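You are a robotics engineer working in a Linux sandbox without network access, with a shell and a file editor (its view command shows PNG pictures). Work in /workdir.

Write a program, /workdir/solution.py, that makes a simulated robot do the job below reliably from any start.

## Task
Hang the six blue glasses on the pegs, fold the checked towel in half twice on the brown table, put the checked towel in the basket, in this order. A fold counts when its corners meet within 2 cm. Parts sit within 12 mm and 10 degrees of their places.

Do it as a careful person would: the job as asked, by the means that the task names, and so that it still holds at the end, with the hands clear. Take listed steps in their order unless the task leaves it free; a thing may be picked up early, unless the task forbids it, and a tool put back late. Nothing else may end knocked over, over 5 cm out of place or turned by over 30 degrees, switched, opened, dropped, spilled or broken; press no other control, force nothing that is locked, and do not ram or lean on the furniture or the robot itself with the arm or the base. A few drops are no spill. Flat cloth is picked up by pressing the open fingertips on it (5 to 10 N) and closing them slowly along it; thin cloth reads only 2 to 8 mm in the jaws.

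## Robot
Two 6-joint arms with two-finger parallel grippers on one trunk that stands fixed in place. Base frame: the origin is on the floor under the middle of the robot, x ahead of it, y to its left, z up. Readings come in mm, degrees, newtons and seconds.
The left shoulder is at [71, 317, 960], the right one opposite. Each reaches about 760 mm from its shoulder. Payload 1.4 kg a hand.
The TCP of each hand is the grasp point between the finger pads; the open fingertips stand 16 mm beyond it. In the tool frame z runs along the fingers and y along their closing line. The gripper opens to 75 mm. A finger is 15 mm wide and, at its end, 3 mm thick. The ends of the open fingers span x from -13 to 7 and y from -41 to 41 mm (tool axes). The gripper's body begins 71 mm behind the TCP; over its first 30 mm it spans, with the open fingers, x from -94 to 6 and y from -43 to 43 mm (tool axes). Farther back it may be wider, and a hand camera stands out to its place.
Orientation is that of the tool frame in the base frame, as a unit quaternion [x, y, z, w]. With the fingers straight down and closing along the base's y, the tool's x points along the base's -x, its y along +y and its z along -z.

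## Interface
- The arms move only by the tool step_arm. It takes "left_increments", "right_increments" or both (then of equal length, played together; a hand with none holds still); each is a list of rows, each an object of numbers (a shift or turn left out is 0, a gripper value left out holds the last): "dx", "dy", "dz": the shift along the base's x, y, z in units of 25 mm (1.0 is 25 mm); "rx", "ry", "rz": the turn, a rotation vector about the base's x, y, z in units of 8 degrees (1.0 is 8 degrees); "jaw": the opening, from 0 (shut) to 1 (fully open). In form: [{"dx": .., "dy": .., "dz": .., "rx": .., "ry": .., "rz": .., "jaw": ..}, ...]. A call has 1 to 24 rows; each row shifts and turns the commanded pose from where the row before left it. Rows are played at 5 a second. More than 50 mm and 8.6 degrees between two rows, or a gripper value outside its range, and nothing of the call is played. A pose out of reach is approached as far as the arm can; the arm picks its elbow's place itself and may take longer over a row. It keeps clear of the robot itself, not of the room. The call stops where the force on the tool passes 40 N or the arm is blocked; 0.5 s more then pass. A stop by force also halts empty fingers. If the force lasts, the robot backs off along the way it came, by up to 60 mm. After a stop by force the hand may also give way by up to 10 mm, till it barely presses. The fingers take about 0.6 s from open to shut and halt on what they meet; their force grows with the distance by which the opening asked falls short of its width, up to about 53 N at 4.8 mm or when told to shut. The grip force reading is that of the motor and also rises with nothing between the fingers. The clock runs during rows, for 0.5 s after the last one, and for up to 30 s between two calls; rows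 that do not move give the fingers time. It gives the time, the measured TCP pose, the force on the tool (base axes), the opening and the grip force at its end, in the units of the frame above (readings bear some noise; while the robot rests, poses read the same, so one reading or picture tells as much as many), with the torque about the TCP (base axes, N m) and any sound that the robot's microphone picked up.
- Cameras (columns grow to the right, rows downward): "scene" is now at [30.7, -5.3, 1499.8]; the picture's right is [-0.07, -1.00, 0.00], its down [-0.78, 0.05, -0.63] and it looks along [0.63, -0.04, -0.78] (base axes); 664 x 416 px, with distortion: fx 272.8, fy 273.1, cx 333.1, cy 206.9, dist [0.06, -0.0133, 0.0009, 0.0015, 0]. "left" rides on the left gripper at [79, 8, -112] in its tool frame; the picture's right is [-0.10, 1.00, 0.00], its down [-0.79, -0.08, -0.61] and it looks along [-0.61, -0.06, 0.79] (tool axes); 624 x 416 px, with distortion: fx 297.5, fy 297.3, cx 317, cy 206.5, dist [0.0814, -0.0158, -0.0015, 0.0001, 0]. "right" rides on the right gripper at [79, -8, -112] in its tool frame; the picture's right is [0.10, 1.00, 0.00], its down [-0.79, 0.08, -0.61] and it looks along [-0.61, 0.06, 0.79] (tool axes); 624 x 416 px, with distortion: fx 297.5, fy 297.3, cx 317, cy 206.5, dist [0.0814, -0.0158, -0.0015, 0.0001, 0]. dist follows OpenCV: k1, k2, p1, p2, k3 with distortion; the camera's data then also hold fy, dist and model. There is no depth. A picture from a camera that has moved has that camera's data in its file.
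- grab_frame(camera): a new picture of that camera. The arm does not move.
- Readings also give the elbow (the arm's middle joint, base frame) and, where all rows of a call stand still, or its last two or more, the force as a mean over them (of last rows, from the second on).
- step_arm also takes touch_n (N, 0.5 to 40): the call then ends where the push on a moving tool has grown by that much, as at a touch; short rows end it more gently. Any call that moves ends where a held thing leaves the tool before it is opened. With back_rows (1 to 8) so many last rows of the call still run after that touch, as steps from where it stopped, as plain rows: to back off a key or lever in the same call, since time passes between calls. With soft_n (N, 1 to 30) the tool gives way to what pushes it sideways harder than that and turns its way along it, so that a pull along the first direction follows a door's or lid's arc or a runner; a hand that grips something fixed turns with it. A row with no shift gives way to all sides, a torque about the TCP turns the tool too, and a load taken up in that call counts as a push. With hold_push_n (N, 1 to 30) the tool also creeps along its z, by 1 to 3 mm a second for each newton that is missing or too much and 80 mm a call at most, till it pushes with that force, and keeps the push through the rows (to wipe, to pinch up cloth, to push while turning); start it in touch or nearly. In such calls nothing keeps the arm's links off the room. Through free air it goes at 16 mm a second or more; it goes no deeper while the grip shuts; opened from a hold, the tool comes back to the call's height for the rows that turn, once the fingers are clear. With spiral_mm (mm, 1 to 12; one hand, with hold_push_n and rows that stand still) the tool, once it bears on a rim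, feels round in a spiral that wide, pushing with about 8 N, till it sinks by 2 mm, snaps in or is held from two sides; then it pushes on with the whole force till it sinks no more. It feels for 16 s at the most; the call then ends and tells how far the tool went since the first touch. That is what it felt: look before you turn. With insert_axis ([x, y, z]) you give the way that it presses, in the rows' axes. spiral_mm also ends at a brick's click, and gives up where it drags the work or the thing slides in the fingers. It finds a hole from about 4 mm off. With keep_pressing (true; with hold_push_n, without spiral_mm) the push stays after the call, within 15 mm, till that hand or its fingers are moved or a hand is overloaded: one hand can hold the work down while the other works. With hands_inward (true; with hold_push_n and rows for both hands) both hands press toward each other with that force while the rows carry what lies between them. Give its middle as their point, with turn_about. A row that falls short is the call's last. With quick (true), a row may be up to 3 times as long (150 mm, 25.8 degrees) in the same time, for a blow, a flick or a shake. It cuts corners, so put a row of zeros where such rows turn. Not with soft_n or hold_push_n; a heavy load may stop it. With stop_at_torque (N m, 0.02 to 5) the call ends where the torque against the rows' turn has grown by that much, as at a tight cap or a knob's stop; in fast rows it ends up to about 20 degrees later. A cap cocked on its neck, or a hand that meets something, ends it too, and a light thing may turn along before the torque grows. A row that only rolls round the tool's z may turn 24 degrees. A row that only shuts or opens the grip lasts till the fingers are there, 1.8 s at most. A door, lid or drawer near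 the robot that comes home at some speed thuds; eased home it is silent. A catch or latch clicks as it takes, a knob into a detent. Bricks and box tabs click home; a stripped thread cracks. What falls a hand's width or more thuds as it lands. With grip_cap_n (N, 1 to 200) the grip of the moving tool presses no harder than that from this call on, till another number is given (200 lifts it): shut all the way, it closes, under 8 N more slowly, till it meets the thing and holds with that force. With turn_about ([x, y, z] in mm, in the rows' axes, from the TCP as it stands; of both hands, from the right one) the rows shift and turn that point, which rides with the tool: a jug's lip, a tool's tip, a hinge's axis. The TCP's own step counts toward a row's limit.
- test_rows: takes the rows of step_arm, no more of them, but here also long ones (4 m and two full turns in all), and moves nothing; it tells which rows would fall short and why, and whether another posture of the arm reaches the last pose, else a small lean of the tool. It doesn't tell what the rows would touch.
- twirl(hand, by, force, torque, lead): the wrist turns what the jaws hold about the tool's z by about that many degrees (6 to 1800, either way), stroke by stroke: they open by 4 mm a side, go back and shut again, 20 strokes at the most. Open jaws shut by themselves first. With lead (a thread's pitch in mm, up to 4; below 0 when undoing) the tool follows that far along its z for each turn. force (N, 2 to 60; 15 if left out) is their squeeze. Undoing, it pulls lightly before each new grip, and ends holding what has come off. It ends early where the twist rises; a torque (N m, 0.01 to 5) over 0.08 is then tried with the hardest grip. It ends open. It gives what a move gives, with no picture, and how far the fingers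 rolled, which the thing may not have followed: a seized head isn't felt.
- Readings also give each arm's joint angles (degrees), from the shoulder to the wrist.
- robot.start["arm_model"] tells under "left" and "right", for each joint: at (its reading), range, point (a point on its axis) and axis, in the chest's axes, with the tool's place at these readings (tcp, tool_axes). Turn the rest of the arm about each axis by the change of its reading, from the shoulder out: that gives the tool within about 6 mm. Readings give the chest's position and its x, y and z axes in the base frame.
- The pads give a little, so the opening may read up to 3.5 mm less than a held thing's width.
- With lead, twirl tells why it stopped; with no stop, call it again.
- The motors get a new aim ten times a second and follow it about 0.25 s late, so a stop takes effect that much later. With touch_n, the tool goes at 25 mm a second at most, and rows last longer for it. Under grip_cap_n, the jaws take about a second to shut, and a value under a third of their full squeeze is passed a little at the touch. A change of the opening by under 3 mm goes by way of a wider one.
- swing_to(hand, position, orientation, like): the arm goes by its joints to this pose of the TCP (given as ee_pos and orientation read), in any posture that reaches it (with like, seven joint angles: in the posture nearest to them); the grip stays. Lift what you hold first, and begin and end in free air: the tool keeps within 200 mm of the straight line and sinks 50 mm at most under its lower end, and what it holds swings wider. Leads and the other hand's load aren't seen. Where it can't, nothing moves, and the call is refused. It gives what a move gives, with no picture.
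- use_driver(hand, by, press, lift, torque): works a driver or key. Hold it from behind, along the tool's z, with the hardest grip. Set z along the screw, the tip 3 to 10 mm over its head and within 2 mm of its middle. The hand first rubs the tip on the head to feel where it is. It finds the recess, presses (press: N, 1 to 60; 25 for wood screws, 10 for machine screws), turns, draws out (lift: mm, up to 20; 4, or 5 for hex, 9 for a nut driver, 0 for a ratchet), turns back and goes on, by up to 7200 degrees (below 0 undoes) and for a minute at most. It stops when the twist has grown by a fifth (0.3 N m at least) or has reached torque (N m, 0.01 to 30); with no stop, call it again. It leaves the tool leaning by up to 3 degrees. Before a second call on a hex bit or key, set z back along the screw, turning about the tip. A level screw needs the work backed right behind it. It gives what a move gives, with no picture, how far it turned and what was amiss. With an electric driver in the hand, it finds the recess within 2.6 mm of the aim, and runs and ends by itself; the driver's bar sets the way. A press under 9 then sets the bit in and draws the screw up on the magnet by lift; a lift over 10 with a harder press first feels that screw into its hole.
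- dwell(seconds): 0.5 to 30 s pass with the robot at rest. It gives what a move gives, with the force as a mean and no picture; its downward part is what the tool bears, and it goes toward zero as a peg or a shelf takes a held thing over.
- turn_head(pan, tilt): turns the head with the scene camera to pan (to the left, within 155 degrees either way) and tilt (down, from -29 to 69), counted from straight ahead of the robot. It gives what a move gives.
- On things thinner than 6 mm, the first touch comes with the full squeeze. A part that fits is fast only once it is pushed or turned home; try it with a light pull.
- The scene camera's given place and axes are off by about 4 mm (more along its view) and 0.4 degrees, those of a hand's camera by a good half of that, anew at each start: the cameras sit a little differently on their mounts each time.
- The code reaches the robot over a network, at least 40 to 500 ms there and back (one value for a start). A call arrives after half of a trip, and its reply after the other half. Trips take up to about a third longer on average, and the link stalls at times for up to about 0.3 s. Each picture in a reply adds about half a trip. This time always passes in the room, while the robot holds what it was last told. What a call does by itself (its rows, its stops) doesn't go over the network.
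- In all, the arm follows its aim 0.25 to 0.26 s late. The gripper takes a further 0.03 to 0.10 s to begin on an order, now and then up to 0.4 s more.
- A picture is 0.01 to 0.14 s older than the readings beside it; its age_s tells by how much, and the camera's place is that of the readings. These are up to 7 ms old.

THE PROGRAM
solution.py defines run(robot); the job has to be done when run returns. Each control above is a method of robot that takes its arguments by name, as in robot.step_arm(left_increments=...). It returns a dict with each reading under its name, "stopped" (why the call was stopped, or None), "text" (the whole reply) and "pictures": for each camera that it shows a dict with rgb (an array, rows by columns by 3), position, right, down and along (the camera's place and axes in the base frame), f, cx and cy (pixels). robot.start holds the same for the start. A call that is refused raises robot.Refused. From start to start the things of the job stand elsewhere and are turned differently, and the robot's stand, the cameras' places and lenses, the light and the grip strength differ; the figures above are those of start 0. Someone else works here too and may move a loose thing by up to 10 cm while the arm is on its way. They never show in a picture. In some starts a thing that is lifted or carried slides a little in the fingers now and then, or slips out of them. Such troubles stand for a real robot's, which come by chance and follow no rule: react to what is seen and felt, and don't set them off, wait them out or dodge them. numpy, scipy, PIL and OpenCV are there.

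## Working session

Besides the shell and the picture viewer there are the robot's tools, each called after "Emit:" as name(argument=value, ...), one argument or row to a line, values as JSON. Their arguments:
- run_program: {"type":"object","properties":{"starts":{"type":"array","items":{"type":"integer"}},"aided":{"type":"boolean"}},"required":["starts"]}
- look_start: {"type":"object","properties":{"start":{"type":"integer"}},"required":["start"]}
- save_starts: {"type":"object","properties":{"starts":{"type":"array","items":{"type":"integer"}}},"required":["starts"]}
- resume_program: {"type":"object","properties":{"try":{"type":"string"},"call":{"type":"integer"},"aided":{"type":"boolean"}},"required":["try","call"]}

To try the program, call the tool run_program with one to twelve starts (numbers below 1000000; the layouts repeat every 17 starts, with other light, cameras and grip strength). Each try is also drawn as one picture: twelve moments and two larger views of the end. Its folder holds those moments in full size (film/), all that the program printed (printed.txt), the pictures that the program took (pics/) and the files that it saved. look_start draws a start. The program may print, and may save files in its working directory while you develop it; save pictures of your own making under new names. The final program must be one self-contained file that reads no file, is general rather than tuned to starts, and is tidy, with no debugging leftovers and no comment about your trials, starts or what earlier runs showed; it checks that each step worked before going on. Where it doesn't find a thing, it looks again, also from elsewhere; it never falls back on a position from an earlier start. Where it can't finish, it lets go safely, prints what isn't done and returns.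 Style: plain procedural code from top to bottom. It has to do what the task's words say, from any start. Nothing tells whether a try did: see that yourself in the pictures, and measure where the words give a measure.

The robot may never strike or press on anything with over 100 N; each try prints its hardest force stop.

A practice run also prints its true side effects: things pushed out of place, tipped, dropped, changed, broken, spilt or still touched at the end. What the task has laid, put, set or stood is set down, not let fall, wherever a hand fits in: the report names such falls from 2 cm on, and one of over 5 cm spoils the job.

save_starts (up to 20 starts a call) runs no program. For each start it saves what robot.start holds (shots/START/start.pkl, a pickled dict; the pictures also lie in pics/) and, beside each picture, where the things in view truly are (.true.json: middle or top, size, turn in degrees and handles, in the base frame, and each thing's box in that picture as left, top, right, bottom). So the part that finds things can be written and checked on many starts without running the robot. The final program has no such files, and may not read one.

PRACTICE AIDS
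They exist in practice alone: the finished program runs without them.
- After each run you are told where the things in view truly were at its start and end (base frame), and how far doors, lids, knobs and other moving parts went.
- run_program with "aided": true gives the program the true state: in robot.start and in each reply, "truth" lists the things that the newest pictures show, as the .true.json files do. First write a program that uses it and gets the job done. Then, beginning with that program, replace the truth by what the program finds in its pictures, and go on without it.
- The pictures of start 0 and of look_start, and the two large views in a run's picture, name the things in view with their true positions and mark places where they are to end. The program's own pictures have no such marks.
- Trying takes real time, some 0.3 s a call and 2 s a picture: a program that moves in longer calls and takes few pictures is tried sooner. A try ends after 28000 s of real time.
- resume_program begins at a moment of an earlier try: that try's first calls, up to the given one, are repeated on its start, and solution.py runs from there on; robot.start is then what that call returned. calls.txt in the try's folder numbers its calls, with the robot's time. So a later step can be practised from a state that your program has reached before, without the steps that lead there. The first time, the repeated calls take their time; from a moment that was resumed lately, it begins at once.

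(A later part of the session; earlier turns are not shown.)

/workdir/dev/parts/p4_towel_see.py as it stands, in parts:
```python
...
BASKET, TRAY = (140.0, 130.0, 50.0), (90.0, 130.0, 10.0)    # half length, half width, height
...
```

```bash
cd /workdir/runs; cat > ../dev/s35.sh <<'E'
for d in "$@"; do echo "== $d"; awk '/^   \[/{split($1,a,/[\[\]]/); c=a[2]; if($2 ~ /^t=/) t=substr($2,3)} /^(MISS|CRASH|DONE|MARK|TROUBLE|PUT BACK)/{printf "%s/%d %s\n",c,t,substr($0,1,70)} /^WALK/{printf "  w%s s%d h%d",$2,$4,$6} /^FLAT/{printf " [flat %d]",$3} /^frame/{printf " {%d %d %.2f}",$2,$3,$5} /^GAP/{printf " g"} /^SUB (FOLD2|BASKET)/{printf " %s:%s",$2,$(NF-2)}' $d/log.txt; done
E
bash ../dev/s35.sh 035_*
```

```text
== 035_start163
142/258 MARK glasses call 142
  w0 s245 h207  w1 s209 h270  w2 s285 h347  w3 s198 h264  w4 s265 h310 {342 262 0.76}264/548 MISS the towel does not lie as it should
  w0 s283 h288  w1 s208 h250  w2 s271 h285  w3 s195 h246  w4 s224 h266 {346 249 0.69}376/811 MISS an edge of the towel is not to be seen
377/815 TROUBLE Trouble('late')
== 035_start164
74/116 MISS the glass does not go on its peg
74/116 PUT BACK
92/143 MISS the fingers met something beside the glass
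136/218 MISS the glass does not go on its peg
136/218 PUT BACK
156/250 MISS stopped in row 4 (left hand): the held thing left the tool; the c
195/314 MARK glasses call 195
  w0 s304 h318 {361 278 0.80}232/388 MISS an edge of the towel is not to be seen
  w0 s337 h349 {380 255 0.84} [flat -1]258/442 MISS the towel does not lie flat
269/464 MISS stopped in row 6 (right hand): the held thing left the tool; the 
  w0 s334 h366 {383 253 0.87} [flat -2] {387 156 0.54} [flat -12] g g g g g g FOLD2:33 {199 145 0.26} BASKET:256385/691 MISS the towel is not in the basket
  w0 s294 h292  w1 s209 h162  w2 s313 h361 {385 258 0.87} [flat 0] {379 155 0.52} [flat -5] g g g g g g FOLD2:32 {201 139 0.24} BASKET:306553/1025 MISS the towel is not in the basket
559/1043 TROUBLE Trouble('late')
== 035_start165
140/237 MARK glasses call 140
  w0 s306 h33  w1 s229 h255  w2 s295 h352 {363 268 0.81}212/394 MISS an edge of the towel is not to be seen
  w0 s328 h355 {384 248 0.88} [flat 0] {376 152 0.50} [flat 0] g g FOLD2:14 {196 141 0.25} BASKET:315295/566 MISS the towel is not in the basket
  w0 s338 h355 {380 245 0.87} [flat 3] {379 157 0.54} [flat -7] g g g g g g FOLD2:42 {208 146 0.25} BASKET:227 {232 148 0.26}418/816 DONE 816.6 30.84
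 {329 160 0.42}433/851 MISS the towel does not lie as it should
  w0 s314 h159  w1 s211 h206  w2 s301 h309  w3 s166 h202  w4 s224 h362 {371 238 0.75} [flat 4]567/1154 CRASH Traceback (most recent call last):
570/1163 TROUBLE Trouble('late')
== 035_start166
139/263 MARK glasses call 139
  w0 s305 h175  w1 s213 h230  w2 s317 h330 {372 256 0.84} [flat 17]213/427 MISS the towel does not lie flat
  w0 s302 h360 {380 254 0.87} [flat 1] {380 147 0.51} [flat 0] g g258/538 MISS an edge of the towel is not to be seen
  w0 s340 h363 {381 243 0.86} [flat 1] {377 149 0.51} [flat -2] g g301/643 MISS an edge of the towel is not to be seen
  w0 s341 h356 {378 244 0.86} [flat 0] {385 155 0.53} [flat -6] g g g g g g368/793 MISS an edge of the towel is not to be seen
  w0 s336 h358 {386 251 0.87} [flat -2] {387 154 0.52} [flat -8]408/890 MISS the towel does not lie flat
  w0 s328 h357 {381 273 0.91} [flat -1] {386 156 0.53} [flat -8]451/992 MISS the towel does not lie flat
  w0 s333 h359 {384 267 0.88} [flat -2] {387 150 0.51} [flat -9]494/1098 MISS the towel does not lie flat
495/1103 TROUBLE Trouble('late')
== 035_start167
138/221 MARK glasses call 138
  w0 s304 h72  w1 s224 h250  w2 s306 h358 {372 268 0.86}211/367 MISS an edge of the towel is not to be seen
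  w0 s324 h370 {382 245 0.86} [flat 2] {379 148 0.51} [flat 0] g g255/463 MISS an edge of the towel is not to be seen
  w0 s341 h371 {384 243 0.86} [flat 0] {379 151 0.51} [flat -1] g g g g308/576 MISS an edge of the towel is not to be seen
  w0 s339 h368 {379 245 0.86} [flat 0] {376 147 0.51} [flat 0] g g350/671 MISS an edge of the towel is not to be seen
  w0 s341 h178  w1 s195 h216  w2 s271 h366424/830 MISS stopped in row 20 (left hand): the held thing left the tool; the 
  w0 s225 h7  w1 s280 h255  w2 s191 h252  w3 s281 h330  w4 s190 h182 {347 278 0.78}548/1098 MISS the towel does not lie as it should
548/1098 TROUBLE Trouble('late')
== 035_start168
141/235 MARK glasses call 141
  w0 s297 h251  w1 s196 h213  w2 s249 h353  w3 s173 h268  w4 s304 h358 {377 277 0.85} [flat 0] {387 159 0.52} [flat -11]283/557 MISS the towel does not lie flat
  w0 s341 h343 {378 244 0.85} [flat -2]306/607 MISS the towel does not lie flat
  w0 s327 h362 {389 239 0.81} [flat 2] {390 157 0.52} [flat -11]348/701 MISS the towel does not lie flat
  w0 s325 h345 {380 233 0.81} [flat -1]373/753 MISS the towel does not lie flat
  w0 s331 h369 {378 245 0.87} [flat -3] {385 157 0.52} [flat -10]416/849 MISS the towel does not lie flat
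  w0 s331 h360 {394 99 0.33}438/895 MISS the towel does not lie as it should
  w0 s334 h283459/939 MISS the next corner is out of reach
462/948 TROUBLE Trouble('late')
== 035_start169
138/273 MARK glasses call 138
  w0 s299 h289  w1 s230 h252  w2 s318 h339 {379 276 0.87} [flat 5]219/470 MISS the towel does not lie flat
  w0 s321 h360 {379 287 1.01} [flat -2] {388 159 0.53} [flat -11] g g g g g g FOLD2:42 {205 142 0.26} BASKET:295332/721 MISS the towel is not in the basket
  w0 s292 h56  w1 s183 h128  w2 s304 h342 {358 258 0.80} [flat 38]408/907 MISS the towel does not lie flat
  w0 s319 h369 {379 261 0.89} [flat -3] {378 160 0.55} [flat -3] g g g g g g FOLD2:208 {242 175 0.31}503/1121 MISS the towel does not lie as it should
509/1143 TROUBLE Trouble('late')
== 035_start170
73/120 MISS the fingers met something beside the glass
147/252 MARK glasses call 147
  w0 s265 h163  w1 s196 h268  w2 s310 h341 {358 249 0.75} [flat 24]219/404 MISS the towel does not lie flat
  w0 s324 h359 {389 246 0.85} [flat 1] {374 153 0.51} [flat 4] g g g g FOLD2:18 {192 139 0.25} BASKET:160 {216 194 0.29}318/603 MISS the towel does not lie as it should
 {190 162 0.22}338/664 MISS the towel does not lie as it should
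  w0 s185 h52  w1 s162 h118  w2 s286 h316 {354 125 0.29}408/806 MISS the towel does not lie as it should
  w0 s318 h306 {364 108 0.28}431/853 MISS the towel does not lie as it should
431/853 TROUBLE Trouble('late')
== 035_start171
138/206 MARK glasses call 138
  w0 s295 h113  w1 s213 h251  w2 s290 h327 {336 255 0.76}208/347 MISS the towel does not lie as it should
  w0 s300 h345 {364 254 0.81} [flat 9] {372 149 0.49} [flat 8] g g FOLD2:33 {188 135 0.24} BASKET:32 {199 143 0.23}296/513 DONE 513.6 14.17
 {220 153 0.23}312/547 MISS the towel does not lie as it should
  w0 s187 h160  w1 s248 h12  w2 s307 h310  w3 s187 h211  w4 s301 h364 {373 248 0.85} [flat 7] {382 156 0.52} [flat 1]448/826 MISS the towel does not lie flat
449/829 TROUBLE Trouble('late')
== 035_start172
139/217 MARK glasses call 139
  w0 s305 h68  w1 s219 h260  w2 s260 h329  w3 s185 h246  w4 s312 h354 {375 254 0.85} [flat 0] {378 158 0.51} [flat -5]273/489 MISS the towel does not lie flat
  w0 s324 h362 {373 245 0.83} [flat 1] {376 148 0.49} [flat -3] g g g g g g340/616 MISS an edge of the towel is not to be seen
  w0 s333 h353 {376 251 0.85} [flat -2] {380 156 0.53} [flat -7] g g g g g g405/742 MISS an edge of the towel is not to be seen
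  w0 s324 h368 {383 247 0.86} [flat 0] {379 151 0.50} [flat -6] g g g g g g476/876 MISS an edge of the towel is not to be seen
  w0 s337 h355 {377 242 0.85} [flat -3] {380 155 0.53} [flat -8] g g g g532/987 MISS an edge of the towel is not to be seen
533/992 TROUBLE Trouble('late')
== 035_start173
77/116 MISS stopped in row 3 (left hand): the held thing left the tool; the c
153/242 MARK glasses call 153
  w0 s231 h208  w1 s224 h256  w2 s299 h318 {353 276 0.84} [flat 30]225/387 MISS the towel does not lie flat
  w0 s295 h330 {365 224 0.72} [flat 23]251/438 MISS the towel does not lie flat
  w0 s343 h362 {381 235 0.83} [flat 2]274/486 MISS there is no room for the hands
  w0 s342 h368 {387 254 0.88} [flat -2]297/532 MISS there is no room for the hands
  w0 s336 h369 {384 261 0.91} [flat -1] {377 147 0.50} [flat 0] g g340/629 MISS an edge of the towel is not to be seen
  w0 s340 h134  w1 s184 h9386/724 MISS the fingers met something above the table
  w0 s284 h89  w1 s156 h102  w2 s316 h365 {380 273 0.89} [flat -2] {379 155 0.51} [flat -4] g g482/919 MISS an edge of the towel is not to be seen
483/924 TROUBLE Trouble('late')
== 035_start174
94/168 MISS the glass does not go on its peg
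94/168 PUT BACK
116/211 MISS the glass does not go on its peg
116/211 PUT BACK
139/254 MISS the glass does not go on its peg
139/254 PUT BACK
167/310 MISS the glass does not go on its peg
167/310 PUT BACK
198/370 MISS the glass is not in the fingers
206/387 MISS the glass is not in the fingers
215/405 MISS the glass is not in the fingers
224/423 MISS the glass is not in the fingers
233/441 MISS the glass is not in the fingers
239/452 MISS the glass is not where it was
244/461 MISS the glass is not where it was
249/470 MISS the glass is not where it was
250/472 TROUBLE Trouble('not all glasses hang on their pegs')
```

```bash
cd /workdir/runs; for d in 035_start164 035_start165 035_start169 035_start170 035_start171; do echo "== $d"; grep -E '^(SUB|scoop|pull|PAD|VARIANT|BASKET)|look (right|left) ' $d/log.txt | awk '/look/{split($1,a,/[\[\]]/); c=a[2]; next} {print c, $0}' | cut -c1-150; done
```

```text
== 035_start164
342 scoop left az 8.5 tilt 0.0 roll 2
342 SUB before [[7, 365, 1], [13, 1, 5], [13, 378, 1], [-1, 5, 1]] spread 377 top 764.0
342 SUB scooped [[8, 366, 1], [26, 44, 48], [13, 378, 1], [9, 31, 35]] spread 347 top 798.0
350 pull 31.89 gap 30.11 disagreement [-1.1  4.3]
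354 SUB pulled [[-4, 15, 1], [6, 364, 51], [2, 2, 1], [-11, 370, 39]] spread 368 top 801.0
354 SUB down [[-40, -20, 1], [-24, -4, 37], [-34, -32, 1], [-26, 7, 40]] spread 40 top 798.0
360 SUB swept 42 [[-41, -20, 2], [-23, -41, 2], [-34, -32, 1], [-47, -18, 11]] spread 33 top 781.0
360 SUB FOLD2 [[-5, 15, 2], [14, -6, 1], [2, 2, 1], [-11, 17, 11]] spread 33 top 781.0
367 PAD top [-3.7 21.6] ear 13.45 breadth 137.6 0 length 192.66 193.73
367 SUB pad [[3, 23, 2], [22, 2, 1], [10, 10, 1], [-3, 25, 11]] spread 33 top 781.0
367 scoop right az 21.89 tilt 0.0 roll 5
367 SUB before [[3, 23, 2], [22, 2, 1], [10, 10, 1], [-3, 25, 11]] spread 33 top 781.0
367 SUB scooped [[4, 22, 1], [18, 37, 45], [10, 10, 1], [-6, 38, 33]] spread 32 top 795.0
374 SUB lifted [[4, 22, 1], [24, 6, 100], [10, 10, 1], [0, 14, 88]] spread 25 top 850.0
376 SUB over [[-14, 251, 1], [23, 21, 73], [-9, 251, 1], [0, 22, 62]] spread 233 top 823.0
379 VARIANT basket release press
379 SUB opened [[-14, 251, 1], [29, 0, 5], [-9, 251, 1], [-1, 20, 13]] spread 255 top 806.0
379 SUB BASKET [[-14, 251, 1], [28, -1, 5], [-9, 251, 1], [-3, 19, 10]] spread 256 top 806.0
379 BASKET frame 310.22 170.28 area 0.4 filled 0.77 False
507 scoop left az 7.26 tilt 0.0 roll 2
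507 SUB before [[-1, 369, 2], [11, -1, 4], [-1, 0, 1], [2, 373, 1]] spread 374 top 765.0
507 SUB scooped [[-4, 364, 2], [22, 29, 36], [14, 41, 39], [3, 373, 1]] spread 345 top 796.0
515 pull 27.51 gap 34.49 disagreement [-0.8  2.8]
519 SUB pulled [[-3, 12, 1], [-3, 359, 39], [-11, 347, 42], [9, 2, 1]] spread 358 top 799.0
519 SUB down [[-38, -22, 1], [-20, 8, 28], [-29, -4, 30], [-28, -31, 1]] spread 39 top 788.0
525 SUB swept 42 [[-39, -22, 2], [-23, -50, 9], [-40, -31, 1], [-29, -31, 1]] spread 33 top 789.0
525 SUB FOLD2 [[-3, 11, 2], [14, -17, 9], [-4, 2, 1], [7, 2, 1]] spread 32 top 788.0
532 PAD top [-2.   1.5] ear 6.17 breadth 133.9 0 length 185.94 183.75
532 SUB pad [[-4, 23, 2], [11, -6, 9], [-6, 14, 1], [5, 12, 1]] spread 32 top 788.0
532 scoop right az 7.41 tilt 0.0 roll 5
532 SUB before [[-4, 23, 2], [11, -6, 9], [-6, 14, 1], [5, 12, 1]] spread 32 top 788.0
532 SUB scooped [[-3, 21, 1], [13, 27, 24], [-4, 37, 28], [5, 12, 1]] spread 25 top 789.0
539 SUB lifted [[-3, 19, 2], [13, -6, 82], [-3, 3, 81], [5, 12, 1]] spread 29 top 845.0
541 SUB over [[-26, 252, 3], [10, 8, 54], [-6, 27, 51], [-26, 257, 1]] spread 252 top 818.0
544 VARIANT basket release sweep
544 SUB down [[-71, 208, 2], [-32, -15, 24], [-52, 0, 24], [-71, 214, 1]] spread 233 top 805.0
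548 SUB swept 42 [[-72, 208, 1], [-29, -67, 19], [-55, -39, 20], [-75, 227, 7]] spread 297 top 804.0
548 SUB BASKET [[-27, 251, 1], [14, -33, 30], [-6, 25, 28], [-30, 270, 7]] spread 306 top 804.0
548 BASKET frame 320.99 162.14 area 0.38 filled 0.76 False
== 035_start165
253 scoop left az -5.25 tilt 0.0 roll 2
253 SUB before [[10, 370, 7], [7, 11, 3], [3, -5, 1], [15, 369, 1]] spread 377 top 764.0
253 SUB scooped [[9, 369, 5], [10, 21, 27], [7, 17, 21], [14, 369, 1]] spread 354 top 789.0
260 pull 45.92 gap 39.0 disagreement [ 0.7 -0.1]
264 SUB pulled [[2, 6, 5], [13, 354, 30], [9, 358, 23], [7, 3, 1]] spread 355 top 791.0
264 SUB down [[-36, -25, 3], [-34, 10, 18], [-36, 11, 12], [-31, -27, 1]] spread 38 top 788.0
270 SUB swept 50 [[-35, -27, 3], [-38, -37, 14], [-41, -38, 21], [-30, -27, 1]] spread 16 top 771.0
270 SUB FOLD2 [[3, 3, 3], [0, -6, 14], [-4, -6, 21], [7, 3, 1]] spread 14 top 771.0
277 PAD top [-2.1 -1.4] ear 7.12 breadth 136.66 0 length 187.18 187.03
277 SUB pad [[9, 19, 3], [7, 10, 14], [3, 10, 21], [13, 20, 1]] spread 14 top 771.0
277 scoop right az -2.06 tilt 0.0 roll 5
277 SUB before [[9, 19, 3], [7, 10, 14], [3, 10, 21], [13, 20, 1]] spread 14 top 771.0
277 SUB scooped [[19, 25, 16], [18, 37, 43], [16, 38, 51], [14, 20, 2]] spread 18 top 801.0
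284 SUB lifted [[12, 20, 7], [15, 8, 99], [14, 9, 108], [13, 20, 1]] spread 13 top 858.0
286 SUB over [[12, 298, 1], [17, 24, 70], [15, 25, 78], [14, 307, 1]] spread 282 top 828.0
289 VARIANT basket release press
289 SUB opened [[9, 310, 1], [12, 1, 13], [5, -3, 15], [10, 311, 2]] spread 315 top 805.0
289 SUB BASKET [[9, 310, 1], [12, 1, 13], [5, -3, 15], [10, 311, 2]] spread 315 top 805.0
289 BASKET frame 326.19 162.6 area 0.4 filled 0.79 False
370 scoop left az 0.0 tilt 0.0 roll 2
370 SUB before [[16, -1, 9], [16, 364, 18], [1, 375, 1], [4, -1, 1]] spread 376 top 768.0
370 SUB scooped [[30, 33, 53], [14, 356, 18], [0, 371, 1], [24, 10, 26]] spread 362 top 803.0
378 pull 54.72 gap 26.39 disagreement [ 0.4 -0.5]
382 SUB pulled [[28, 352, 54], [18, 17, 18], [5, 3, 1], [18, 373, 24]] spread 370 top 804.0
382 SUB down [[-17, 4, 46], [-21, -12, 17], [-32, -29, 1], [-21, 25, 18]] spread 55 top 796.0
388 SUB swept 50 [[-19, -47, 24], [-23, -22, 13], [-32, -29, 1], [-34, -7, 35]] spread 43 top 785.0
388 SUB FOLD2 [[18, -16, 27], [14, 8, 13], [5, 2, 1], [3, 24, 35]] spread 42 top 785.0
395 PAD top [0.9 4.5] ear 26.12 breadth 118.15 0 length 166.52 0
395 SUB pad [[34, 12, 27], [36, 34, 13], [26, 25, 1], [29, 46, 35]] spread 42 top 785.0
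395 scoop right az -19.65 tilt 0.0 roll 5
395 SUB before [[34, 12, 27], [36, 34, 13], [26, 25, 1], [29, 46, 35]] spread 42 top 785.0
395 SUB scooped [[68, 64, 23], [57, 66, 31], [27, 26, 2], [68, 82, 51]] spread 58 top 801.0
402 SUB lifted [[48, 35, 77], [37, 37, 85], [23, 23, 1], [51, 55, 106]] spread 35 top 856.0
404 SUB over [[41, 30, 48], [31, 39, 56], [13, 238, 35], [44, 52, 76]] spread 210 top 826.0
407 VARIANT basket release sweep
407 SUB down [[-5, 1, 12], [-15, 10, 19], [-18, 181, 54], [-5, 15, 48]] spread 180 top 806.0
410 SUB swept 42 [[-22, -46, 9], [-23, -20, 11], [-19, 180, 53], [-5, -13, 47]] spread 226 top 806.0
410 SUB BASKET [[16, -4, 8], [21, 23, 11], [26, 223, 53], [26, 16, 46]] spread 227 top 806.0
410 BASKET frame 236.8 149.2 area 0.26 filled 0.76 True
418 PAD top [26.8 15.3] ear 17.32 breadth 0 0 length 0 0
418 SUB pad [[13, 16, 8], [17, 44, 11], [10, 243, 53], [21, 37, 46]] spread 227 top 806.0
== 035_start169
288 scoop left az -2.48 tilt 0.0 roll 2
288 SUB before [[-29, 363, 6], [-2, 10, 8], [3, -2, 1], [-36, 357, 13]] spread 366 top 770.0
288 SUB scooped [[-29, 365, 5], [7, 39, 39], [8, 32, 24], [-35, 357, 13]] spread 334 top 789.0
296 pull 23.57 gap 84.74 disagreement [0.9 1.4]
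300 SUB pulled [[7, 3, 6], [16, 353, 40], [17, 357, 25], [1, 9, 12]] spread 355 top 790.0
300 SUB down [[-29, -31, 4], [-31, -20, 29], [-34, -1, 18], [-41, -23, 7]] spread 30 top 803.0
306 SUB swept 50 [[-30, -38, 1], [-42, -58, 24], [-34, -38, 24], [-43, -24, 2]] spread 34 top 775.0
306 SUB FOLD2 [[8, -7, 1], [-5, -34, 4], [1, -26, 15], [-5, 8, 3]] spread 42 top 772.0
313 PAD top [2.6 3.9] ear 1.41 breadth 136.03 0 length 200.48 196.96
313 SUB pad [[10, 29, 1], [-4, 2, 4], [3, 9, 15], [-3, 44, 3]] spread 42 top 772.0
313 scoop right az -1.07 tilt 0.0 roll 5
313 SUB before [[10, 29, 1], [-4, 2, 4], [3, 9, 15], [-3, 44, 3]] spread 42 top 772.0
313 SUB scooped [[8, 41, 1], [12, 31, 28], [9, 45, 46], [-3, 51, 8]] spread 25 top 796.0
320 SUB lifted [[11, 33, 1], [7, 4, 85], [9, 16, 104], [-1, 47, 10]] spread 44 top 854.0
322 SUB over [[-137, 224, 1], [9, 5, 47], [9, 17, 68], [-142, 240, 6]] spread 280 top 818.0
326 VARIANT basket release press
326 SUB opened [[-137, 224, 1], [17, 33, 29], [11, 54, 32], [-140, 235, 5]] spread 256 top 809.0
326 SUB BASKET [[-138, 223, 1], [23, -10, 15], [23, 12, 42], [-142, 234, 2]] spread 295 top 810.0
326 BASKET frame 327.96 164.44 area 0.38 filled 0.73 False
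481 scoop left az -0.5 tilt 0.0 roll 2
481 SUB before [[-13, 361, 6], [12, 3, 10], [-1, -1, 6], [-24, 361, 2]] spread 363 top 765.0
481 SUB scooped [[-13, 361, 6], [16, 28, 31], [4, 25, 18], [-24, 361, 2]] spread 337 top 786.0
488 pull 40.22 gap 74.33 disagreement [-1.9  2.3]
492 SUB pulled [[7, 4, 5], [12, 360, 29], [1, 356, 16], [-3, 4, 2]] spread 357 top 785.0
492 SUB down [[-27, -30, 6], [-27, 9, 22], [-82, 166, 5], [-38, -29, 2]] spread 203 top 789.0
498 SUB swept 50 [[-27, -38, 2], [-25, -48, 6], [-83, 155, 6], [-38, -29, 1]] spread 211 top 790.0
498 SUB FOLD2 [[9, -4, 5], [12, -12, 14], [-51, 187, 5], [-3, 4, 1]] spread 208 top 790.0
== 035_start170
275 scoop left az -1.23 tilt 0.0 roll 2
275 SUB before [[2, -3, 7], [5, 359, 8], [0, -6, 1], [14, 359, 3]] spread 367 top 768.0
275 SUB scooped [[13, 7, 21], [5, 359, 8], [10, 9, 15], [14, 359, 3]] spread 352 top 784.0
282 pull 20.0 gap 81.12 disagreement [ 3.8 -0.6]
286 SUB pulled [[2, 373, 20], [-2, 14, 7], [-1, 371, 15], [7, 12, 3]] spread 361 top 785.0
286 SUB down [[-32, 27, 18], [-40, -13, 12], [-34, 26, 12], [-34, -15, 3]] spread 42 top 793.0
292 SUB swept 50 [[-45, -31, 5], [-41, -17, 4], [-44, -28, 7], [-34, -15, 2]] spread 20 top 787.0
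292 SUB FOLD2 [[-3, -3, 15], [-1, 11, 6], [-3, 1, 16], [6, 12, 2]] spread 18 top 785.0
299 PAD top [-3.2  4. ] ear 3.4 breadth 132.24 0 length 182.95 183.17
299 SUB pad [[0, 6, 15], [1, 20, 6], [-1, 10, 16], [8, 21, 2]] spread 18 top 785.0
299 scoop right az 3.03 tilt 0.0 roll 5
299 SUB before [[0, 6, 15], [1, 20, 6], [-1, 10, 16], [8, 21, 2]] spread 18 top 785.0
299 SUB scooped [[-1, 36, 44], [1, 34, 25], [0, 50, 48], [11, 17, 5]] spread 34 top 803.0
306 SUB lifted [[-4, 17, 100], [-2, 13, 80], [-2, 34, 101], [-4, 6, 4]] spread 28 top 858.0
308 SUB over [[-1, 29, 74], [4, 23, 52], [3, 50, 75], [-49, 144, 13]] spread 132 top 841.0
311 VARIANT basket release press
311 SUB opened [[25, 27, 38], [26, 15, 9], [21, 83, 30], [-48, 148, 13]] spread 153 top 789.0
311 SUB BASKET [[16, 2, 12], [17, 12, 5], [8, 7, 15], [-48, 148, 13]] spread 160 top 785.0
311 BASKET frame 217.16 194.91 area 0.29 filled 0.71 True
== 035_start171
252 scoop left az -5.52 tilt 0.0 roll 2
252 SUB before [[15, 363, 4], [3, 10, 2], [2, 0, 1], [32, 341, 1]] spread 365 top 772.0
252 SUB scooped [[15, 363, 4], [11, 18, 23], [8, 14, 19], [32, 341, 1]] spread 350 top 783.0
259 pull 20.0 gap 53.06 disagreement [ 3.1 -2. ]
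263 SUB pulled [[0, 4, 5], [9, 358, 25], [6, 361, 20], [25, 20, 1]] spread 358 top 785.0
263 SUB down [[-39, -22, 1], [-29, 17, 18], [-30, 22, 13], [-13, -8, 1]] spread 45 top 780.0
268 SUB swept 50 [[-42, -25, 1], [-36, -22, 23], [-39, -24, 28], [-13, -8, 1]] spread 33 top 778.0
268 SUB FOLD2 [[-2, 2, 1], [3, 5, 23], [0, 3, 28], [26, 19, 1]] spread 33 top 778.0
275 PAD top [-1.4  3.2] ear 4.61 breadth 128.23 0 length 179.59 177.92
275 SUB pad [[0, 5, 1], [5, 8, 23], [2, 6, 28], [28, 23, 1]] spread 33 top 778.0
275 scoop right az 1.94 tilt 0.0 roll 5
275 SUB before [[0, 5, 1], [5, 8, 23], [2, 6, 28], [28, 23, 1]] spread 33 top 778.0
275 SUB scooped [[4, 27, 31], [8, 45, 56], [7, 48, 61], [24, 34, 15]] spread 22 top 811.0
282 SUB lifted [[6, -1, 91], [12, 19, 114], [11, 24, 118], [28, 2, 74]] spread 28 top 869.0
284 SUB over [[10, 13, 62], [14, 34, 85], [14, 39, 89], [30, 19, 45]] spread 26 top 840.0
287 VARIANT basket release press
287 SUB opened [[1, 30, 7], [14, 29, 40], [46, 74, 46], [30, 31, 5]] spread 64 top 798.0
287 SUB BASKET [[-2, 13, 6], [5, 5, 33], [0, 5, 37], [25, 25, 5]] spread 32 top 787.0
287 BASKET frame 199.5 143.65 area 0.23 filled 0.82 True
296 PAD top [  4.8 -11.3] ear 10.12 breadth 122.72 0 length 183.08 187.21
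296 SUB pad [[-6, 34, 6], [2, 25, 33], [-3, 25, 37], [19, 41, 5]] spread 32 top 787.0
```

```bash
cd /workdir/runs; grep -A14 CRASH 035_start165/log.txt | cut -c1-160 | head -30; cat ../dev/t_w.py; for d in 035_*; do grep -B3 'MISS an edge' $d/log.txt | grep -E 'look|pull|GAP' | cut -c1-130 | sed "s/^/${d:9} /"; done
```

```text
CRASH Traceback (most recent call last):
  File "solution.py", line 1969, in fold_and_stow
    if dbg_late(1): raise Trouble("late")  #DBG
                    ^^^^^^^^^^^^^^^^^^^^^
<run_path>.Trouble: late

   [568] t=1155.8 real=4116   l:[475.1 162.3 853. ] off[-2.9 -2.7  1. ] rot[-0.4  0.6 -0.3] held[-0.5 -1.  -0.8  0.3 -0.2 -0.8] F[0.5, -0.9, 0.0] w44.1/0.1 r:[ 
   [569] t=1158.0 real=4118   l:[478.  163.2 942.6] off[ 0.  -1.8  0.6] rot[-0.   0.3 -0.5] held[-0.2 -1.4 -0.1  0.3  0.8  0. ] F[-0.7, 0.1, -1.3] w44.1/0.0 r:[
   [570] t=1163.0 real=4122   l:[ 248.6  427.9 1004.5] off[-1.4 -2.1  4.5] rot[0.  0.2 0.3] held[-0.6 -0.8  1.8 -0.3 -1.1  0.3] F[1.8, 0.7, 0.7] w44.1/0.0 r:[ 2
TROUBLE Trouble('late')
END real 4121.82
import sys
from off import *
# t_w.py cols zoom run:calls -> crops round the true corners nearest to the camera
ims=[];labs=[]; cols=int(sys.argv[1]); half=int(sys.argv[2])
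for a in sys.argv[3:]:
    run,c=a.split(':'); want=set()
    for x in c.split(','):
        lo,hi=(x.split('-')*2)[:2] if '-' in x else (x,x); want|=set(range(int(lo),int(hi)+1))
    for v in load(run):
        if v['call'] in want and v['name']!='scene':
            t=v['truth'].get('checked towel'); C=np.array(t['own_corners']); d=np.linalg.norm(C-v['place'],axis=1); near=C[d<d.min()+60]
            m=project(v,near.mean(0)); m=np.clip(m+(0,half*0.45),half,(624-half,416-half)).astype(int); k=390/(2*half)
            im=cv2.resize(bgr(v)[m[1]-half:m[1]+half,m[0]-half:m[0]+half],(390,390),interpolation=cv2.INTER_CUBIC)
            for i,c in enumerate(C):
                p=((project(v,c)-m+half)*k).astype(int); cv2.circle(im,tuple(p.tolist()),3,(255,255,0)); cv2.putText(im,f'{i}:{c[2]-750:.0f}',tuple((p+4).tolist()),0,.4,(255,0,0))
            ims.append(im); labs.append(f"{run[9:]} {v['call']} {v['name']}")
mont(ims,'m1.png',cols,1,labs)
163    [375] look left [[592, 76, 754], [595, -132, 752], [450, -163, 751], [421, 176, 754]] 0.66 790.0
163    [376] look right [[592, 76, 754], [595, -132, 752], [450, -163, 751], [421, 176, 754]] 0.66 790.0
164    [232] look left [[401, 280, 764], [458, -50, 751], [593, 45, 755], [585, 300, 751]] 0.77 780.0
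165    [212] look left [[587, -127, 759], [544, 156, 752], [392, 214, 751], [333, -143, 751]] 0.77 781.0
166    [258] look left [[404, -233, 751], [402, 136, 751], [409, 145, 751], [415, -218, 759]] 0.5 773.0
166    [301] look left [[404, -235, 751], [415, 130, 751], [399, 145, 751], [403, -223, 757]] 0.5 765.0
166    [368] look left [[377, -218, 754], [403, 132, 751], [409, 150, 751], [380, -201, 751]] 0.5 765.0
167    [211] look left [[584, -142, 753], [553, 158, 760], [370, 183, 751], [351, -181, 760]] 0.83 778.0
167    [255] look left [[369, -203, 751], [371, 170, 756], [376, 176, 751], [373, -201, 751]] 0.51 764.0
167    [308] look left [[342, -194, 751], [378, 176, 753], [372, 170, 754], [355, -196, 758]] 0.51 764.0
167    [350] look left [[364, -204, 753], [379, 170, 756], [382, 172, 751], [368, -204, 751]] 0.51 762.0
172    [340] look left [[319, 143, 751], [384, -202, 758], [366, -210, 757], [347, 141, 753]] 0.5 764.0
172    [405] look left [[323, 134, 756], [383, -202, 762], [375, -224, 755], [327, 118, 751]] 0.5 764.0
172    [476] look left [[325, 144, 752], [388, -206, 756], [369, -213, 760], [340, 134, 752]] 0.51 765.0
172    [532] look left [[339, 151, 755], [382, -203, 764], [371, -225, 756], [335, 147, 751]] 0.51 764.0
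173    [340] look left [[434, -111, 754], [416, 266, 751], [412, 263, 751], [452, -109, 753]] 0.5 764.0
173    [482] look left [[411, 270, 751], [449, -105, 757], [437, -103, 751], [413, 264, 756]] 0.49 774.0
```

```bash
cd /workdir/runs; for d in 035_*; do grep -E '^(GAP|FLAT|ENDS|MISS the towel does not lie flat|SCORE state|DRAG)' $d/log.txt | awk -v r=${d:9} '/^SCORE/{st=$2; k=0} st=="state1" && /^ENDS/{e=$0} st=="state1" && /^MISS/{print r,"REJ",e} /^GAP/{k++; print r,int((k-1)/2),$0}' | sed 's/  */ /g' | cut -c1-140; done
```

```text
164 0 GAP left top [25.1 3.7] low 8.78 breadth 150.06 ear 8.11 true diff [ 30.8 -11.9] low [-4.6 9. ]
164 0 GAP right top [-1.2 8.8] low 0 breadth 133.06 ear 5.94 true diff [-8.7 12.8] low [3.3 1.2]
164 1 GAP left top [14.2 2.4] low 4.8 breadth 139.58 ear 5.55 true diff [15.2 -3.7] low [-0.7 7.4]
164 1 GAP right top [-1.5 8.2] low 0 breadth 135.08 ear 4.15 true diff [-7.2 13. ] low [2. 1.6]
164 2 GAP left top [13.6 2.5] low 4.61 breadth 139.35 ear 5.75 true diff [14.5 -3.9] low [-1.3 4.7]
164 2 GAP right top [-1.2 8.8] low 0 breadth 134.93 ear 3.9 true diff [-6.7 12.3] low [1.7 2.5]
164 0 GAP left top [25.9 0.8] low 1.55 breadth 149.22 ear 3.16 true diff [26.9 -6.1] low [-3.3 3.8]
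164 0 GAP right top [-0.1 3.8] low 0 breadth 130.12 ear 1.94 true diff [-4. 3.1] low [1.7 2.7]
164 1 GAP left top [14.7 1.4] low 2.42 breadth 140.84 ear 3.64 true diff [12.2 -2.4] low [-0.6 4.1]
164 1 GAP right top [-0.9 4.5] low 0 breadth 130.83 ear 1.75 true diff [-3.9 3.2] low [0.1 3.1]
164 2 GAP left top [14.6 1.4] low 1.79 breadth 141.22 ear 3.45 true diff [12.3 -1.5] low [-1.3 0.5]
164 2 GAP right top [-0.5 5.2] low 0 breadth 131.68 ear 2.25 true diff [-2.8 3.2] low [-0.7 4.2]
165 0 GAP left top [1.4 1.5] low 0 breadth 136.32 ear 0.58 true diff [ 4.2 16.6] low [ 3.2 -5.4]
165 0 GAP right top [-1. -0.4] low 0 breadth 135.61 ear 1.76 true diff [-5. 0.5] low [6.6 4.2]
165 0 GAP left top [20.8 0.3] low 1.94 breadth 147.31 ear 1.72 true diff [21.9 -3.5] low [2.8 1.5]
165 0 GAP right top [22.1 8.6] low 0.06 breadth 149.06 ear 2.25 true diff [35.2 15. ] low [3.2 4.8]
165 1 GAP left top [12. 0.7] low 1.23 breadth 141.1 ear 2.15 true diff [15. -2.7] low [1.9 2. ]
165 1 GAP right top [12.2 8.4] low -0.95 breadth 140.45 ear 2.42 true diff [24. 16.8] low [3.6 4.1]
165 2 GAP left top [10.4 1.4] low 0 breadth 139.0 ear 0.69 true diff [12. -0.] low [ 3.9 -0.7]
165 2 GAP right top [5.6 7.2] low 0 breadth 136.91 ear 1.44 true diff [14.9 11.3] low [4.4 1.8]
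166 0 GAP left top [-1.2 0.9] low 0 breadth 138.47 ear 5.27 true diff [-6.9 9.4] low [ 7.8 -5.1]
166 0 GAP right top [0.9 0.5] low 0 breadth 134.23 ear 0.58 true diff [-10.9 -14.1] low [15. 15.7]
166 0 GAP left top [-0.7 0.2] low 0 breadth 136.34 ear 0.72 true diff [-16.5 -13.7] low [16. 12.3]
166 0 GAP right top [-0.2 3.6] low 0 breadth 134.36 ear 0.72 true diff [-1. 12.] low [ 3.9 -0.5]
166 0 GAP left top [-0.4 7.8] low 0 breadth 132.59 ear 8.09 true diff [-6.3 18.1] low [ 8.9 -5.6]
166 0 GAP right top [21.3 0.8] low 7.83 breadth 145.09 ear 12.28 true diff [ 12.4 -25.1] low [12.5 24.4]
166 1 GAP left top [-0.5 8.2] low 0 breadth 134.16 ear 7.96 true diff [-6.3 18.1] low [ 8.8 -4.6]
166 1 GAP right top [14.3 -0.5] low 10.24 breadth 140.13 ear 12.01 true diff [ 2.1 -18.9] low [15.8 21.6]
166 2 GAP left top [-0.2 8.6] low 0 breadth 133.71 ear 6.85 true diff [-6. 18.2] low [ 7.9 -4. ]
166 2 GAP right top [10.4 -1. ] low 0 breadth 136.62 ear 12.22 true diff [ -0.9 -17.3] low [17.2 17.8]
166 REJ ENDS {'left': 14.1, 'right': 3.4} {'left': [[9, 23], [20, -2]], 'right': [[8, -4], [14, 23]]}
166 REJ ENDS {'left': 4.5, 'right': 14.2} {'left': [[7, 16], [5, -6]], 'right': [[27, -1], [13, 25]]}
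166 REJ ENDS {'left': 15.6, 'right': 0.9} {'left': [[9, 24], [18, -3]], 'right': [[6, -2], [6, 19]]}
167 0 GAP left top [-0.6 0.9] low 0 breadth 138.79 ear 1.04 true diff [-4.9 6.4] low [16.5 -4.4]
167 0 GAP right top [-1.1 -0.2] low 0 breadth 136.97 ear 0.97 true diff [-4. -1.8] low [17.1 0.4]
167 0 GAP left top [-1.3 4. ] low 0 breadth 131.33 ear 4.29 true diff [-6.9 6.4] low [18.9 -1.6]
167 0 GAP right top [20.4 -0.2] low 2.53 breadth 144.65 ear 3.66 true diff [26. -6.9] low [9.1 2.1]
167 1 GAP left top [-1.5 3.7] low 0 breadth 133.06 ear 4.29 true diff [-5.9 6.3] low [19.3 -1. ]
167 1 GAP right top [10.8 0.3] low 0 breadth 137.85 ear 0.39 true diff [13.1 -1.2] low [10.1 1.3]
167 0 GAP left top [-1.4 0.2] low 0 breadth 136.4 ear 2.39 true diff [-2.9 2.3] low [15. -0.8]
167 0 GAP right top [-0.4 0.1] low 0 breadth 137.89 ear 0.73 true diff [-4. 0.] low [16.6 -1. ]
168 REJ ENDS {'left': 19.1, 'right': 7.3} {'left': [[29, 0], [34, 40]], 'right': [[10, 13], [19, -1]]}
168 REJ ENDS {'left': 18.9, 'right': 7.1} {'left': [[30, -1], [23, 30]], 'right': [[11, 13], [18, -2]]}
168 REJ ENDS {'left': 14.5, 'right': 7.8} {'left': [[33, -1], [21, 25]], 'right': [[11, 12], [20, -1]]}
169 0 GAP left top [-1.3 8.7] low 0 breadth 134.87 ear 3.81 true diff [-4.9 12.2] low [ 3.2 -2.4]
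169 0 GAP right top [21.1 -0.4] low 10.28 breadth 146.93 ear 13.79 true diff [ 19.6 -14. ] low [ 1.4 15. ]
169 1 GAP left top [-1.2 8.7] low 0 breadth 134.04 ear 4.35 true diff [-5. 12.2] low [ 3.5 -1.7]
169 1 GAP right top [15.1 -0.8] low 8.78 breadth 141.41 ear 11.69 true diff [ 12.1 -11.2] low [ 1.4 13. ]
169 2 GAP left top [-1.1 8.6] low 0 breadth 133.54 ear 4.15 true diff [-4.9 12.2] low [ 3.1 -2. ]
169 2 GAP right top [10.9 -1.7] low 0 breadth 138.55 ear 8.96 true diff [ 8. -5.8] low [1.5 7.9]
169 0 GAP left top [21.8 0.6] low -0.32 breadth 145.77 ear 2.23 true diff [18.4 4.9] low [-0. -0.1]
169 0 GAP right top [22.9 -0.5] low 0.49 breadth 147.33 ear 0.85 true diff [22. -1.9] low [-0.9 2.7]
169 1 GAP left top [12.4 2. ] low -1.18 breadth 139.37 ear 0.42 true diff [12.9 3.2] low [-2.4 -0.4]
169 1 GAP right top [14.6 0.4] low 0.47 breadth 139.72 ear 1.66 true diff [13. 0.8] low [-1.6 1.3]
169 2 GAP left top [12.6 1.8] low -1.59 breadth 139.81 ear 0.61 true diff [13. 3.9] low [-1. -0.9]
169 2 GAP right top [13.9 -0.2] low -0.16 breadth 140.1 ear 1.72 true diff [10.9 1.2] low [-1.6 3.1]
170 0 GAP left top [13.4 -0.2] low -1.13 breadth 139.08 ear 1.16 true diff [15.1 1.7] low [-5.6 -3.7]
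170 0 GAP right top [1.8 1.7] low 0 breadth 136.76 ear 4.73 true diff [-9. 1.1] low [6.7 8.8]
170 1 GAP left top [4.1 1. ] low 0 breadth 135.29 ear 1.55 true diff [1.9 3. ] low [ 0.3 -6.3]
170 1 GAP right top [1.2 1.6] low 0 breadth 137.29 ear 4.89 true diff [-9. 1.1] low [ 6.9 10.4]
171 0 GAP left top [0.1 1.5] low 0 breadth 135.5 ear 0.16 true diff [1.4 9.9] low [ 1.7 -0.2]
171 0 GAP right top [-1.8 1.2] low 0 breadth 134.02 ear 2.29 true diff [-18.4 -18.5] low [18.2 20.6]
171 REJ ENDS {'left': 16.3, 'right': 7.2} {'left': [[26, -4], [16, 16]], 'right': [[2, 5], [10, -5]]}
172 REJ ENDS {'left': 14.5, 'right': 5.5} {'left': [[29, -2], [10, 17]], 'right': [[17, 19], [15, -5]]}
172 0 GAP left top [17.7 0.9] low 4.34 breadth 139.4 ear 5.72 true diff [36.2 1.3] low [1. 8.4]
172 0 GAP right top [-1. 3.8] low 0 breadth 136.28 ear 5.57 true diff [-19.2 -5.5] low [27.1 8.1]
172 1 GAP left top [13.1 -0.2] low 2.08 breadth 136.79 ear 2.47 true diff [27.5 5.2] low [-0.1 6.3]
172 1 GAP right top [-1.1 3.7] low 0 breadth 135.62 ear 5.5 true diff [-19.1 -6.7] low [27.1 11.3]
172 2 GAP left top [11.7 0.2] low 2.84 breadth 136.62 ear 3.35 true diff [27.4 5.4] low [-0.6 7.3]
172 2 GAP right top [-0.8 4.1] low 0 breadth 135.8 ear 6.52 true diff [-18.3 -6.6] low [26. 12.]
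172 0 GAP left top [24.7 -0.1] low 5.44 breadth 147.35 ear 12.43 true diff [ 12.8 -21.2] low [17.7 21.2]
172 0 GAP right top [13.8 7.5] low -1.19 breadth 134.89 ear 2.57 true diff [21.4 23.8] low [ 9.9 -3.4]
172 1 GAP left top [15.3 -1.7] low 8.75 breadth 138.82 ear 12.5 true diff [ -0.1 -15.1] low [18.4 19.9]
172 1 GAP right top [2. 2.2] low 0 breadth 130.43 ear 5.73 true diff [ 8.1 21.6] low [14.6 -3.3]
172 2 GAP left top [14.6 -2.6] low 10.54 breadth 138.33 ear 13.19 true diff [ -0.6 -16.5] low [18.3 22.5]
172 2 GAP right top [2.4 2.6] low 0 breadth 131.33 ear 5.1 true diff [ 9.4 21.3] low [13. -1.6]
172 0 GAP left top [21.3 0.1] low 6.18 breadth 144.2 ear 7.25 true diff [37. 0.6] low [2.4 9.4]
172 0 GAP right top [-0.9 5.1] low 0 breadth 132.59 ear 7.73 true diff [-19.3 -5.4] low [26.9 10.7]
172 1 GAP left top [14.4 -0.8] low 3.01 breadth 139.3 ear 3.68 true diff [26.3 6.2] low [3.7 7.3]
172 1 GAP right top [-1.1 4.5] low 0 breadth 131.55 ear 7.6 true diff [-19.2 -5.7] low [27.4 12.5]
172 2 GAP left top [ 4. -0.5] low 0 breadth 133.9 ear 2.56 true diff [13.1 12.4] low [6.1 3. ]
172 2 GAP right top [-0.9 4.6] low 0 breadth 131.93 ear 7.56 true diff [-19.3 -5.4] low [26.5 12. ]
172 0 GAP left top [22.4 0.4] low 6.69 breadth 147.46 ear 8.07 true diff [ 23.4 -10.5] low [ 6.2 10.8]
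172 0 GAP right top [14.5 5.8] low -1.82 breadth 135.06 ear 2.88 true diff [24.8 23.1] low [ 9.3 -4. ]
172 1 GAP left top [ 5.5 -1.7] low 0 breadth 135.1 ear 3.78 true diff [ 4.3 -3.5] low [7. 5.9]
172 1 GAP right top [2. 1.4] low 0 breadth 131.07 ear 4.48 true diff [12.2 21.1] low [12.7 -3.7]
173 0 GAP left top [-0.8 -0.1] low 0 breadth 135.16 ear 1.19 true diff [-4.2 2.8] low [14.9 -0.3]
173 0 GAP right top [11. 1.5] low 0 breadth 134.75 ear 0.22 true diff [18.1 -1.2] low [ 0.9 -0.8]
173 0 GAP left top [-0.4 3.4] low 0 breadth 134.62 ear 0.29 true diff [1.8 6. ] low [10.1 0.3]
173 0 GAP right top [-0.4 -0.6] low 0 breadth 136.45 ear 5.31 true diff [-11.5 3.8] low [18.3 1.2]
```

```bash
cd /workdir/runs; for d in 035_start174 035_start164; do echo == $d; grep -E '^(scene:|plan|stand|glass|held|MISS|calib)' $d/log.txt | cut -c1-170 | head -48; done; grep -B4 'no room for the hands' 035_start173/log.txt | grep NOROOM
```

```text
== 035_start174
calib [(87, 0.89), (70, 1.37)] 267 51 
scene: stand [587.5 303.4  -0.5] 0.82 taken [] loose [[338.0, 208.0], [349.0, 295.0], [425.0, 197.0], [358.0, 378.0], [432.0, 282.0], [443.0, 367.0]]
stand [ 3.4  3.3 -0.  -3.6] 0.75
stand [ 5.6  2.9  0.4 -5.1] 0.76
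plan 12.25 13.63 35 5 [358.1 378.1 754. ]
glass [358.1 378.1 754. ] [-1.   4.2  0. ] 0.84
held [ 1.6  2.7 -3.1 -0.5] 0.83
stand agrees 0.65884906
scene: stand [586.1 305.7  -0. ] 0.8 taken [5] loose [[413.0, 303.0], [338.0, 208.0], [425.0, 197.0], [349.0, 296.0], [443.0, 367.0]]
plan 10.33 4.01 35 4 [348.9 296.3 754. ]
glass [348.9 296.3 754. ] [-3.3  0.5  0. ] 0.82
held [ 3.5 -2.  -2.5  0.1] 0.85
stand agrees 0.554152
scene: stand [587.  305.4  -0.5] 0.77 taken [4, 5] loose [[338.0, 208.0], [413.0, 303.0], [424.0, 197.0], [443.0, 366.0]]
plan 16.0 4.47 40 3 [337.7 207.8 754. ]
glass [337.7 207.8 754. ] [-3.2  2.6  0. ] 0.83
held [ 1.4  0.4 -0.3  0.3] 0.86
stand agrees 0.08586641
scene: stand [585.4 308.2   0.8] 0.72 taken [4, 5] loose [[414.0, 303.0], [425.0, 197.0], [443.0, 366.0], [623.0, 229.0]]
plan 12.25 0.06 35 3 [443.2 366.5 754. ]
glass [443.2 366.5 754. ] [1.7 2.  0. ] 0.81
held [ 2.7  1.8 -2.5 -1.8] 0.81
stand agrees -0.3324569
MISS the glass does not go on its peg
scene: stand [585.3 308.1   0.8] 0.72 taken [4, 5] loose [[414.0, 303.0], [425.0, 197.0], [441.0, 360.0], [623.0, 229.0]]
stand [ 3.5  4.1  0.3 -3.9] 0.66
stand [ 5.6  1.6  0.7 -7.1] 0.64
plan 12.25 0.08 35 3 [441.4 360.3 754. ]
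glass [441.4 360.3 754. ] [1.1 3.1 0. ] 0.8
held [ 2.6  1.1 -3.9 -1.7] 0.81
stand agrees -0.33388346
MISS the glass does not go on its peg
scene: stand [585.9 308.6   1.6] 0.72 taken [4, 5] loose [[414.0, 303.0], [425.0, 197.0], [438.0, 356.0], [623.0, 229.0]]
stand [ 5.3 -1.1 -1.1 -3.8] 0.66
stand [ 6.2 -3.1  0.6 -8.6] 0.65
plan 11.04 -0.76 35 3 [437.7 356.3 754. ]
glass [437.7 356.3 754. ] [1.5 3.3 0. ] 0.79
held [ 1.6  3.1 -4.3 -1.4] 0.8
stand agrees -0.25038397
MISS the glass does not go on its peg
scene: stand [585.7 308.2   1.6] 0.72 taken [4, 5] loose [[414.0, 302.0], [425.0, 197.0], [623.0, 229.0], [438.0, 353.0]]
stand [ 5.  -1.  -1.4 -4.2] 0.65
stand [ 5.9 -3.   0.7 -8.2] 0.65
plan 11.0 -0.85 35 3 [413.5 302.3 754. ]
glass [413.5 302.3 754. ] [-1.6  2.9  0. ] 0.79
held [ 0.6  0.4 -2.8  0.2] 0.8
stand agrees -0.23947531
MISS the glass does not go on its peg
== 035_start164
calib [(89, 0.81), (92, 1.53)] 270 79 
scene: stand [554.2 506.7  -0. ] 0.86 taken [] loose [[319.0, 491.0], [313.0, 403.0], [400.0, 396.0], [405.0, 481.0], [411.0, 569.0], [325.0, 576.0]]
stand [ 2.6  0.9 -0.7 -1.4] 0.8
stand [ 6.   0.5  0.8 -2.9] 0.74
plan 15.17 12.84 40 5 [324.6 576.5 754. ]
glass [324.6 576.5 754. ] [1.9 3.4 0. ] 0.86
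held [ 0.9  1.4 -2.1  1.3] 0.86
stand agrees 0.42454115
scene: stand [552.8 507.1  -0.4] 0.84 taken [5] loose [[319.0, 491.0], [313.0, 403.0], [401.0, 396.0], [405.0, 482.0], [413.0, 570.0]]
plan 14.33 8.84 40 4 [319.3 490.8 754. ]
glass [319.3 490.8 754. ] [0.2 0.5 0. ] 0.86
held [ 1.3  1.4 -1.1 -0.5] 0.84
stand agrees 0.8140195
scene: stand [552.6 507.1  -0.3] 0.82 taken [4, 5] loose [[313.0, 403.0], [400.0, 396.0], [405.0, 480.0], [413.0, 570.0]]
plan 15.17 9.21 40 3 [313.  403.4 754. ]
glass [313.  403.4 754. ] [-1.1 -0.6  0. ] 0.86
MISS the glass does not go on its peg
scene: stand [553.1 507.2  -0.4] 0.82 taken [4, 5] loose [[337.0, 412.0], [400.0, 396.0], [405.0, 481.0], [413.0, 570.0]]
stand [ 3.   1.1 -0.7 -1.4] 0.77
stand [ 5.4 -0.3  1.5 -3.1] 0.72
plan 14.33 9.24 40 3 [336.6 412.3 754. ]
glass [336.6 412.3 754. ] [-0.7  1.3  0. ] 0.82
MISS the fingers met something beside the glass
scene: stand [552.7 507.   -0.4] 0.82 taken [4, 5] loose [[312.0, 453.0], [400.0, 396.0], [406.0, 484.0], [413.0, 571.0]]
plan 16.0 9.24 40 3 [311.6 453.  754. ]
glass [311.6 453.  754. ] [-0.6 -0.3  0. ] 0.85
held [ 1.3  1.9 -3.4 -0.3] 0.84
stand agrees 0.82336694
scene: stand [551.7 506.6  -0.5] 0.79 taken [3, 4, 5] loose [[400.0, 396.0], [407.0, 482.0], [413.0, 570.0]]
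plan 13.61 15.98 30 2 [406.8 482.3 754. ]
glass [406.8 482.3 754. ] [2.5 2.9 0. ] 0.85
held [ 2.7 -0.2 -4.6 -0.8] 0.8
stand agrees 0.6798831
scene: stand [551.  506.9  -0.4] 0.74 taken [2, 3, 4, 5] loose [[401.0, 396.0], [413.0, 570.0]]
plan 16.0 12.37 20 1 [412.6 569.7 754. ]
glass [412.6 569.7 754. ] [2.9 3.9 0. ] 0.86
MISS the glass does not go on its peg
scene: stand [550.9 507.   -0.4] 0.74 taken [2, 3, 4, 5] loose [[401.0, 396.0], [411.0, 569.0]]
stand [ 2.8  1.2 -0.7 -0.6] 0.72
stand [-5.8  0.3  0.6 -3.1] 0.65
plan 16.0 12.67 20 1 [411.2 569.1 754. ]
glass [411.2 569.1 754. ] [3.3 2.6 0. ] 0.86
MISS stopped in row 4 (left hand): the held thing left the tool; the commanded pose is now the measured one
scene: stand [551.2 507.    0.2] 0.74 taken [2, 3, 4, 5] loose [[400.0, 396.0], [426.0, 586.0]]
plan 16.0 12.67 20 1 [426.3 585.9 754. ]
glass [426.3 585.9 754. ] [ 3.5 -0.1  0. ] 0.77
held [ 0.7  1.3  7.8 -1.9] 0.76
stand agrees 0.6911899
NOROOM {'left': array([544.6, 253.5]), 'right': array([573.1, -88. ])} {'left': 17, 'right': 0} [444.1 431.4   3.8] [ 523.4 -297.4   28.3]
NOROOM {'left': array([514.4, 250.4]), 'right': array([553., -86.])} {'left': 20, 'right': 0} [444.1 431.3   3.9] [ 523.9 -297.9   27.9]
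```

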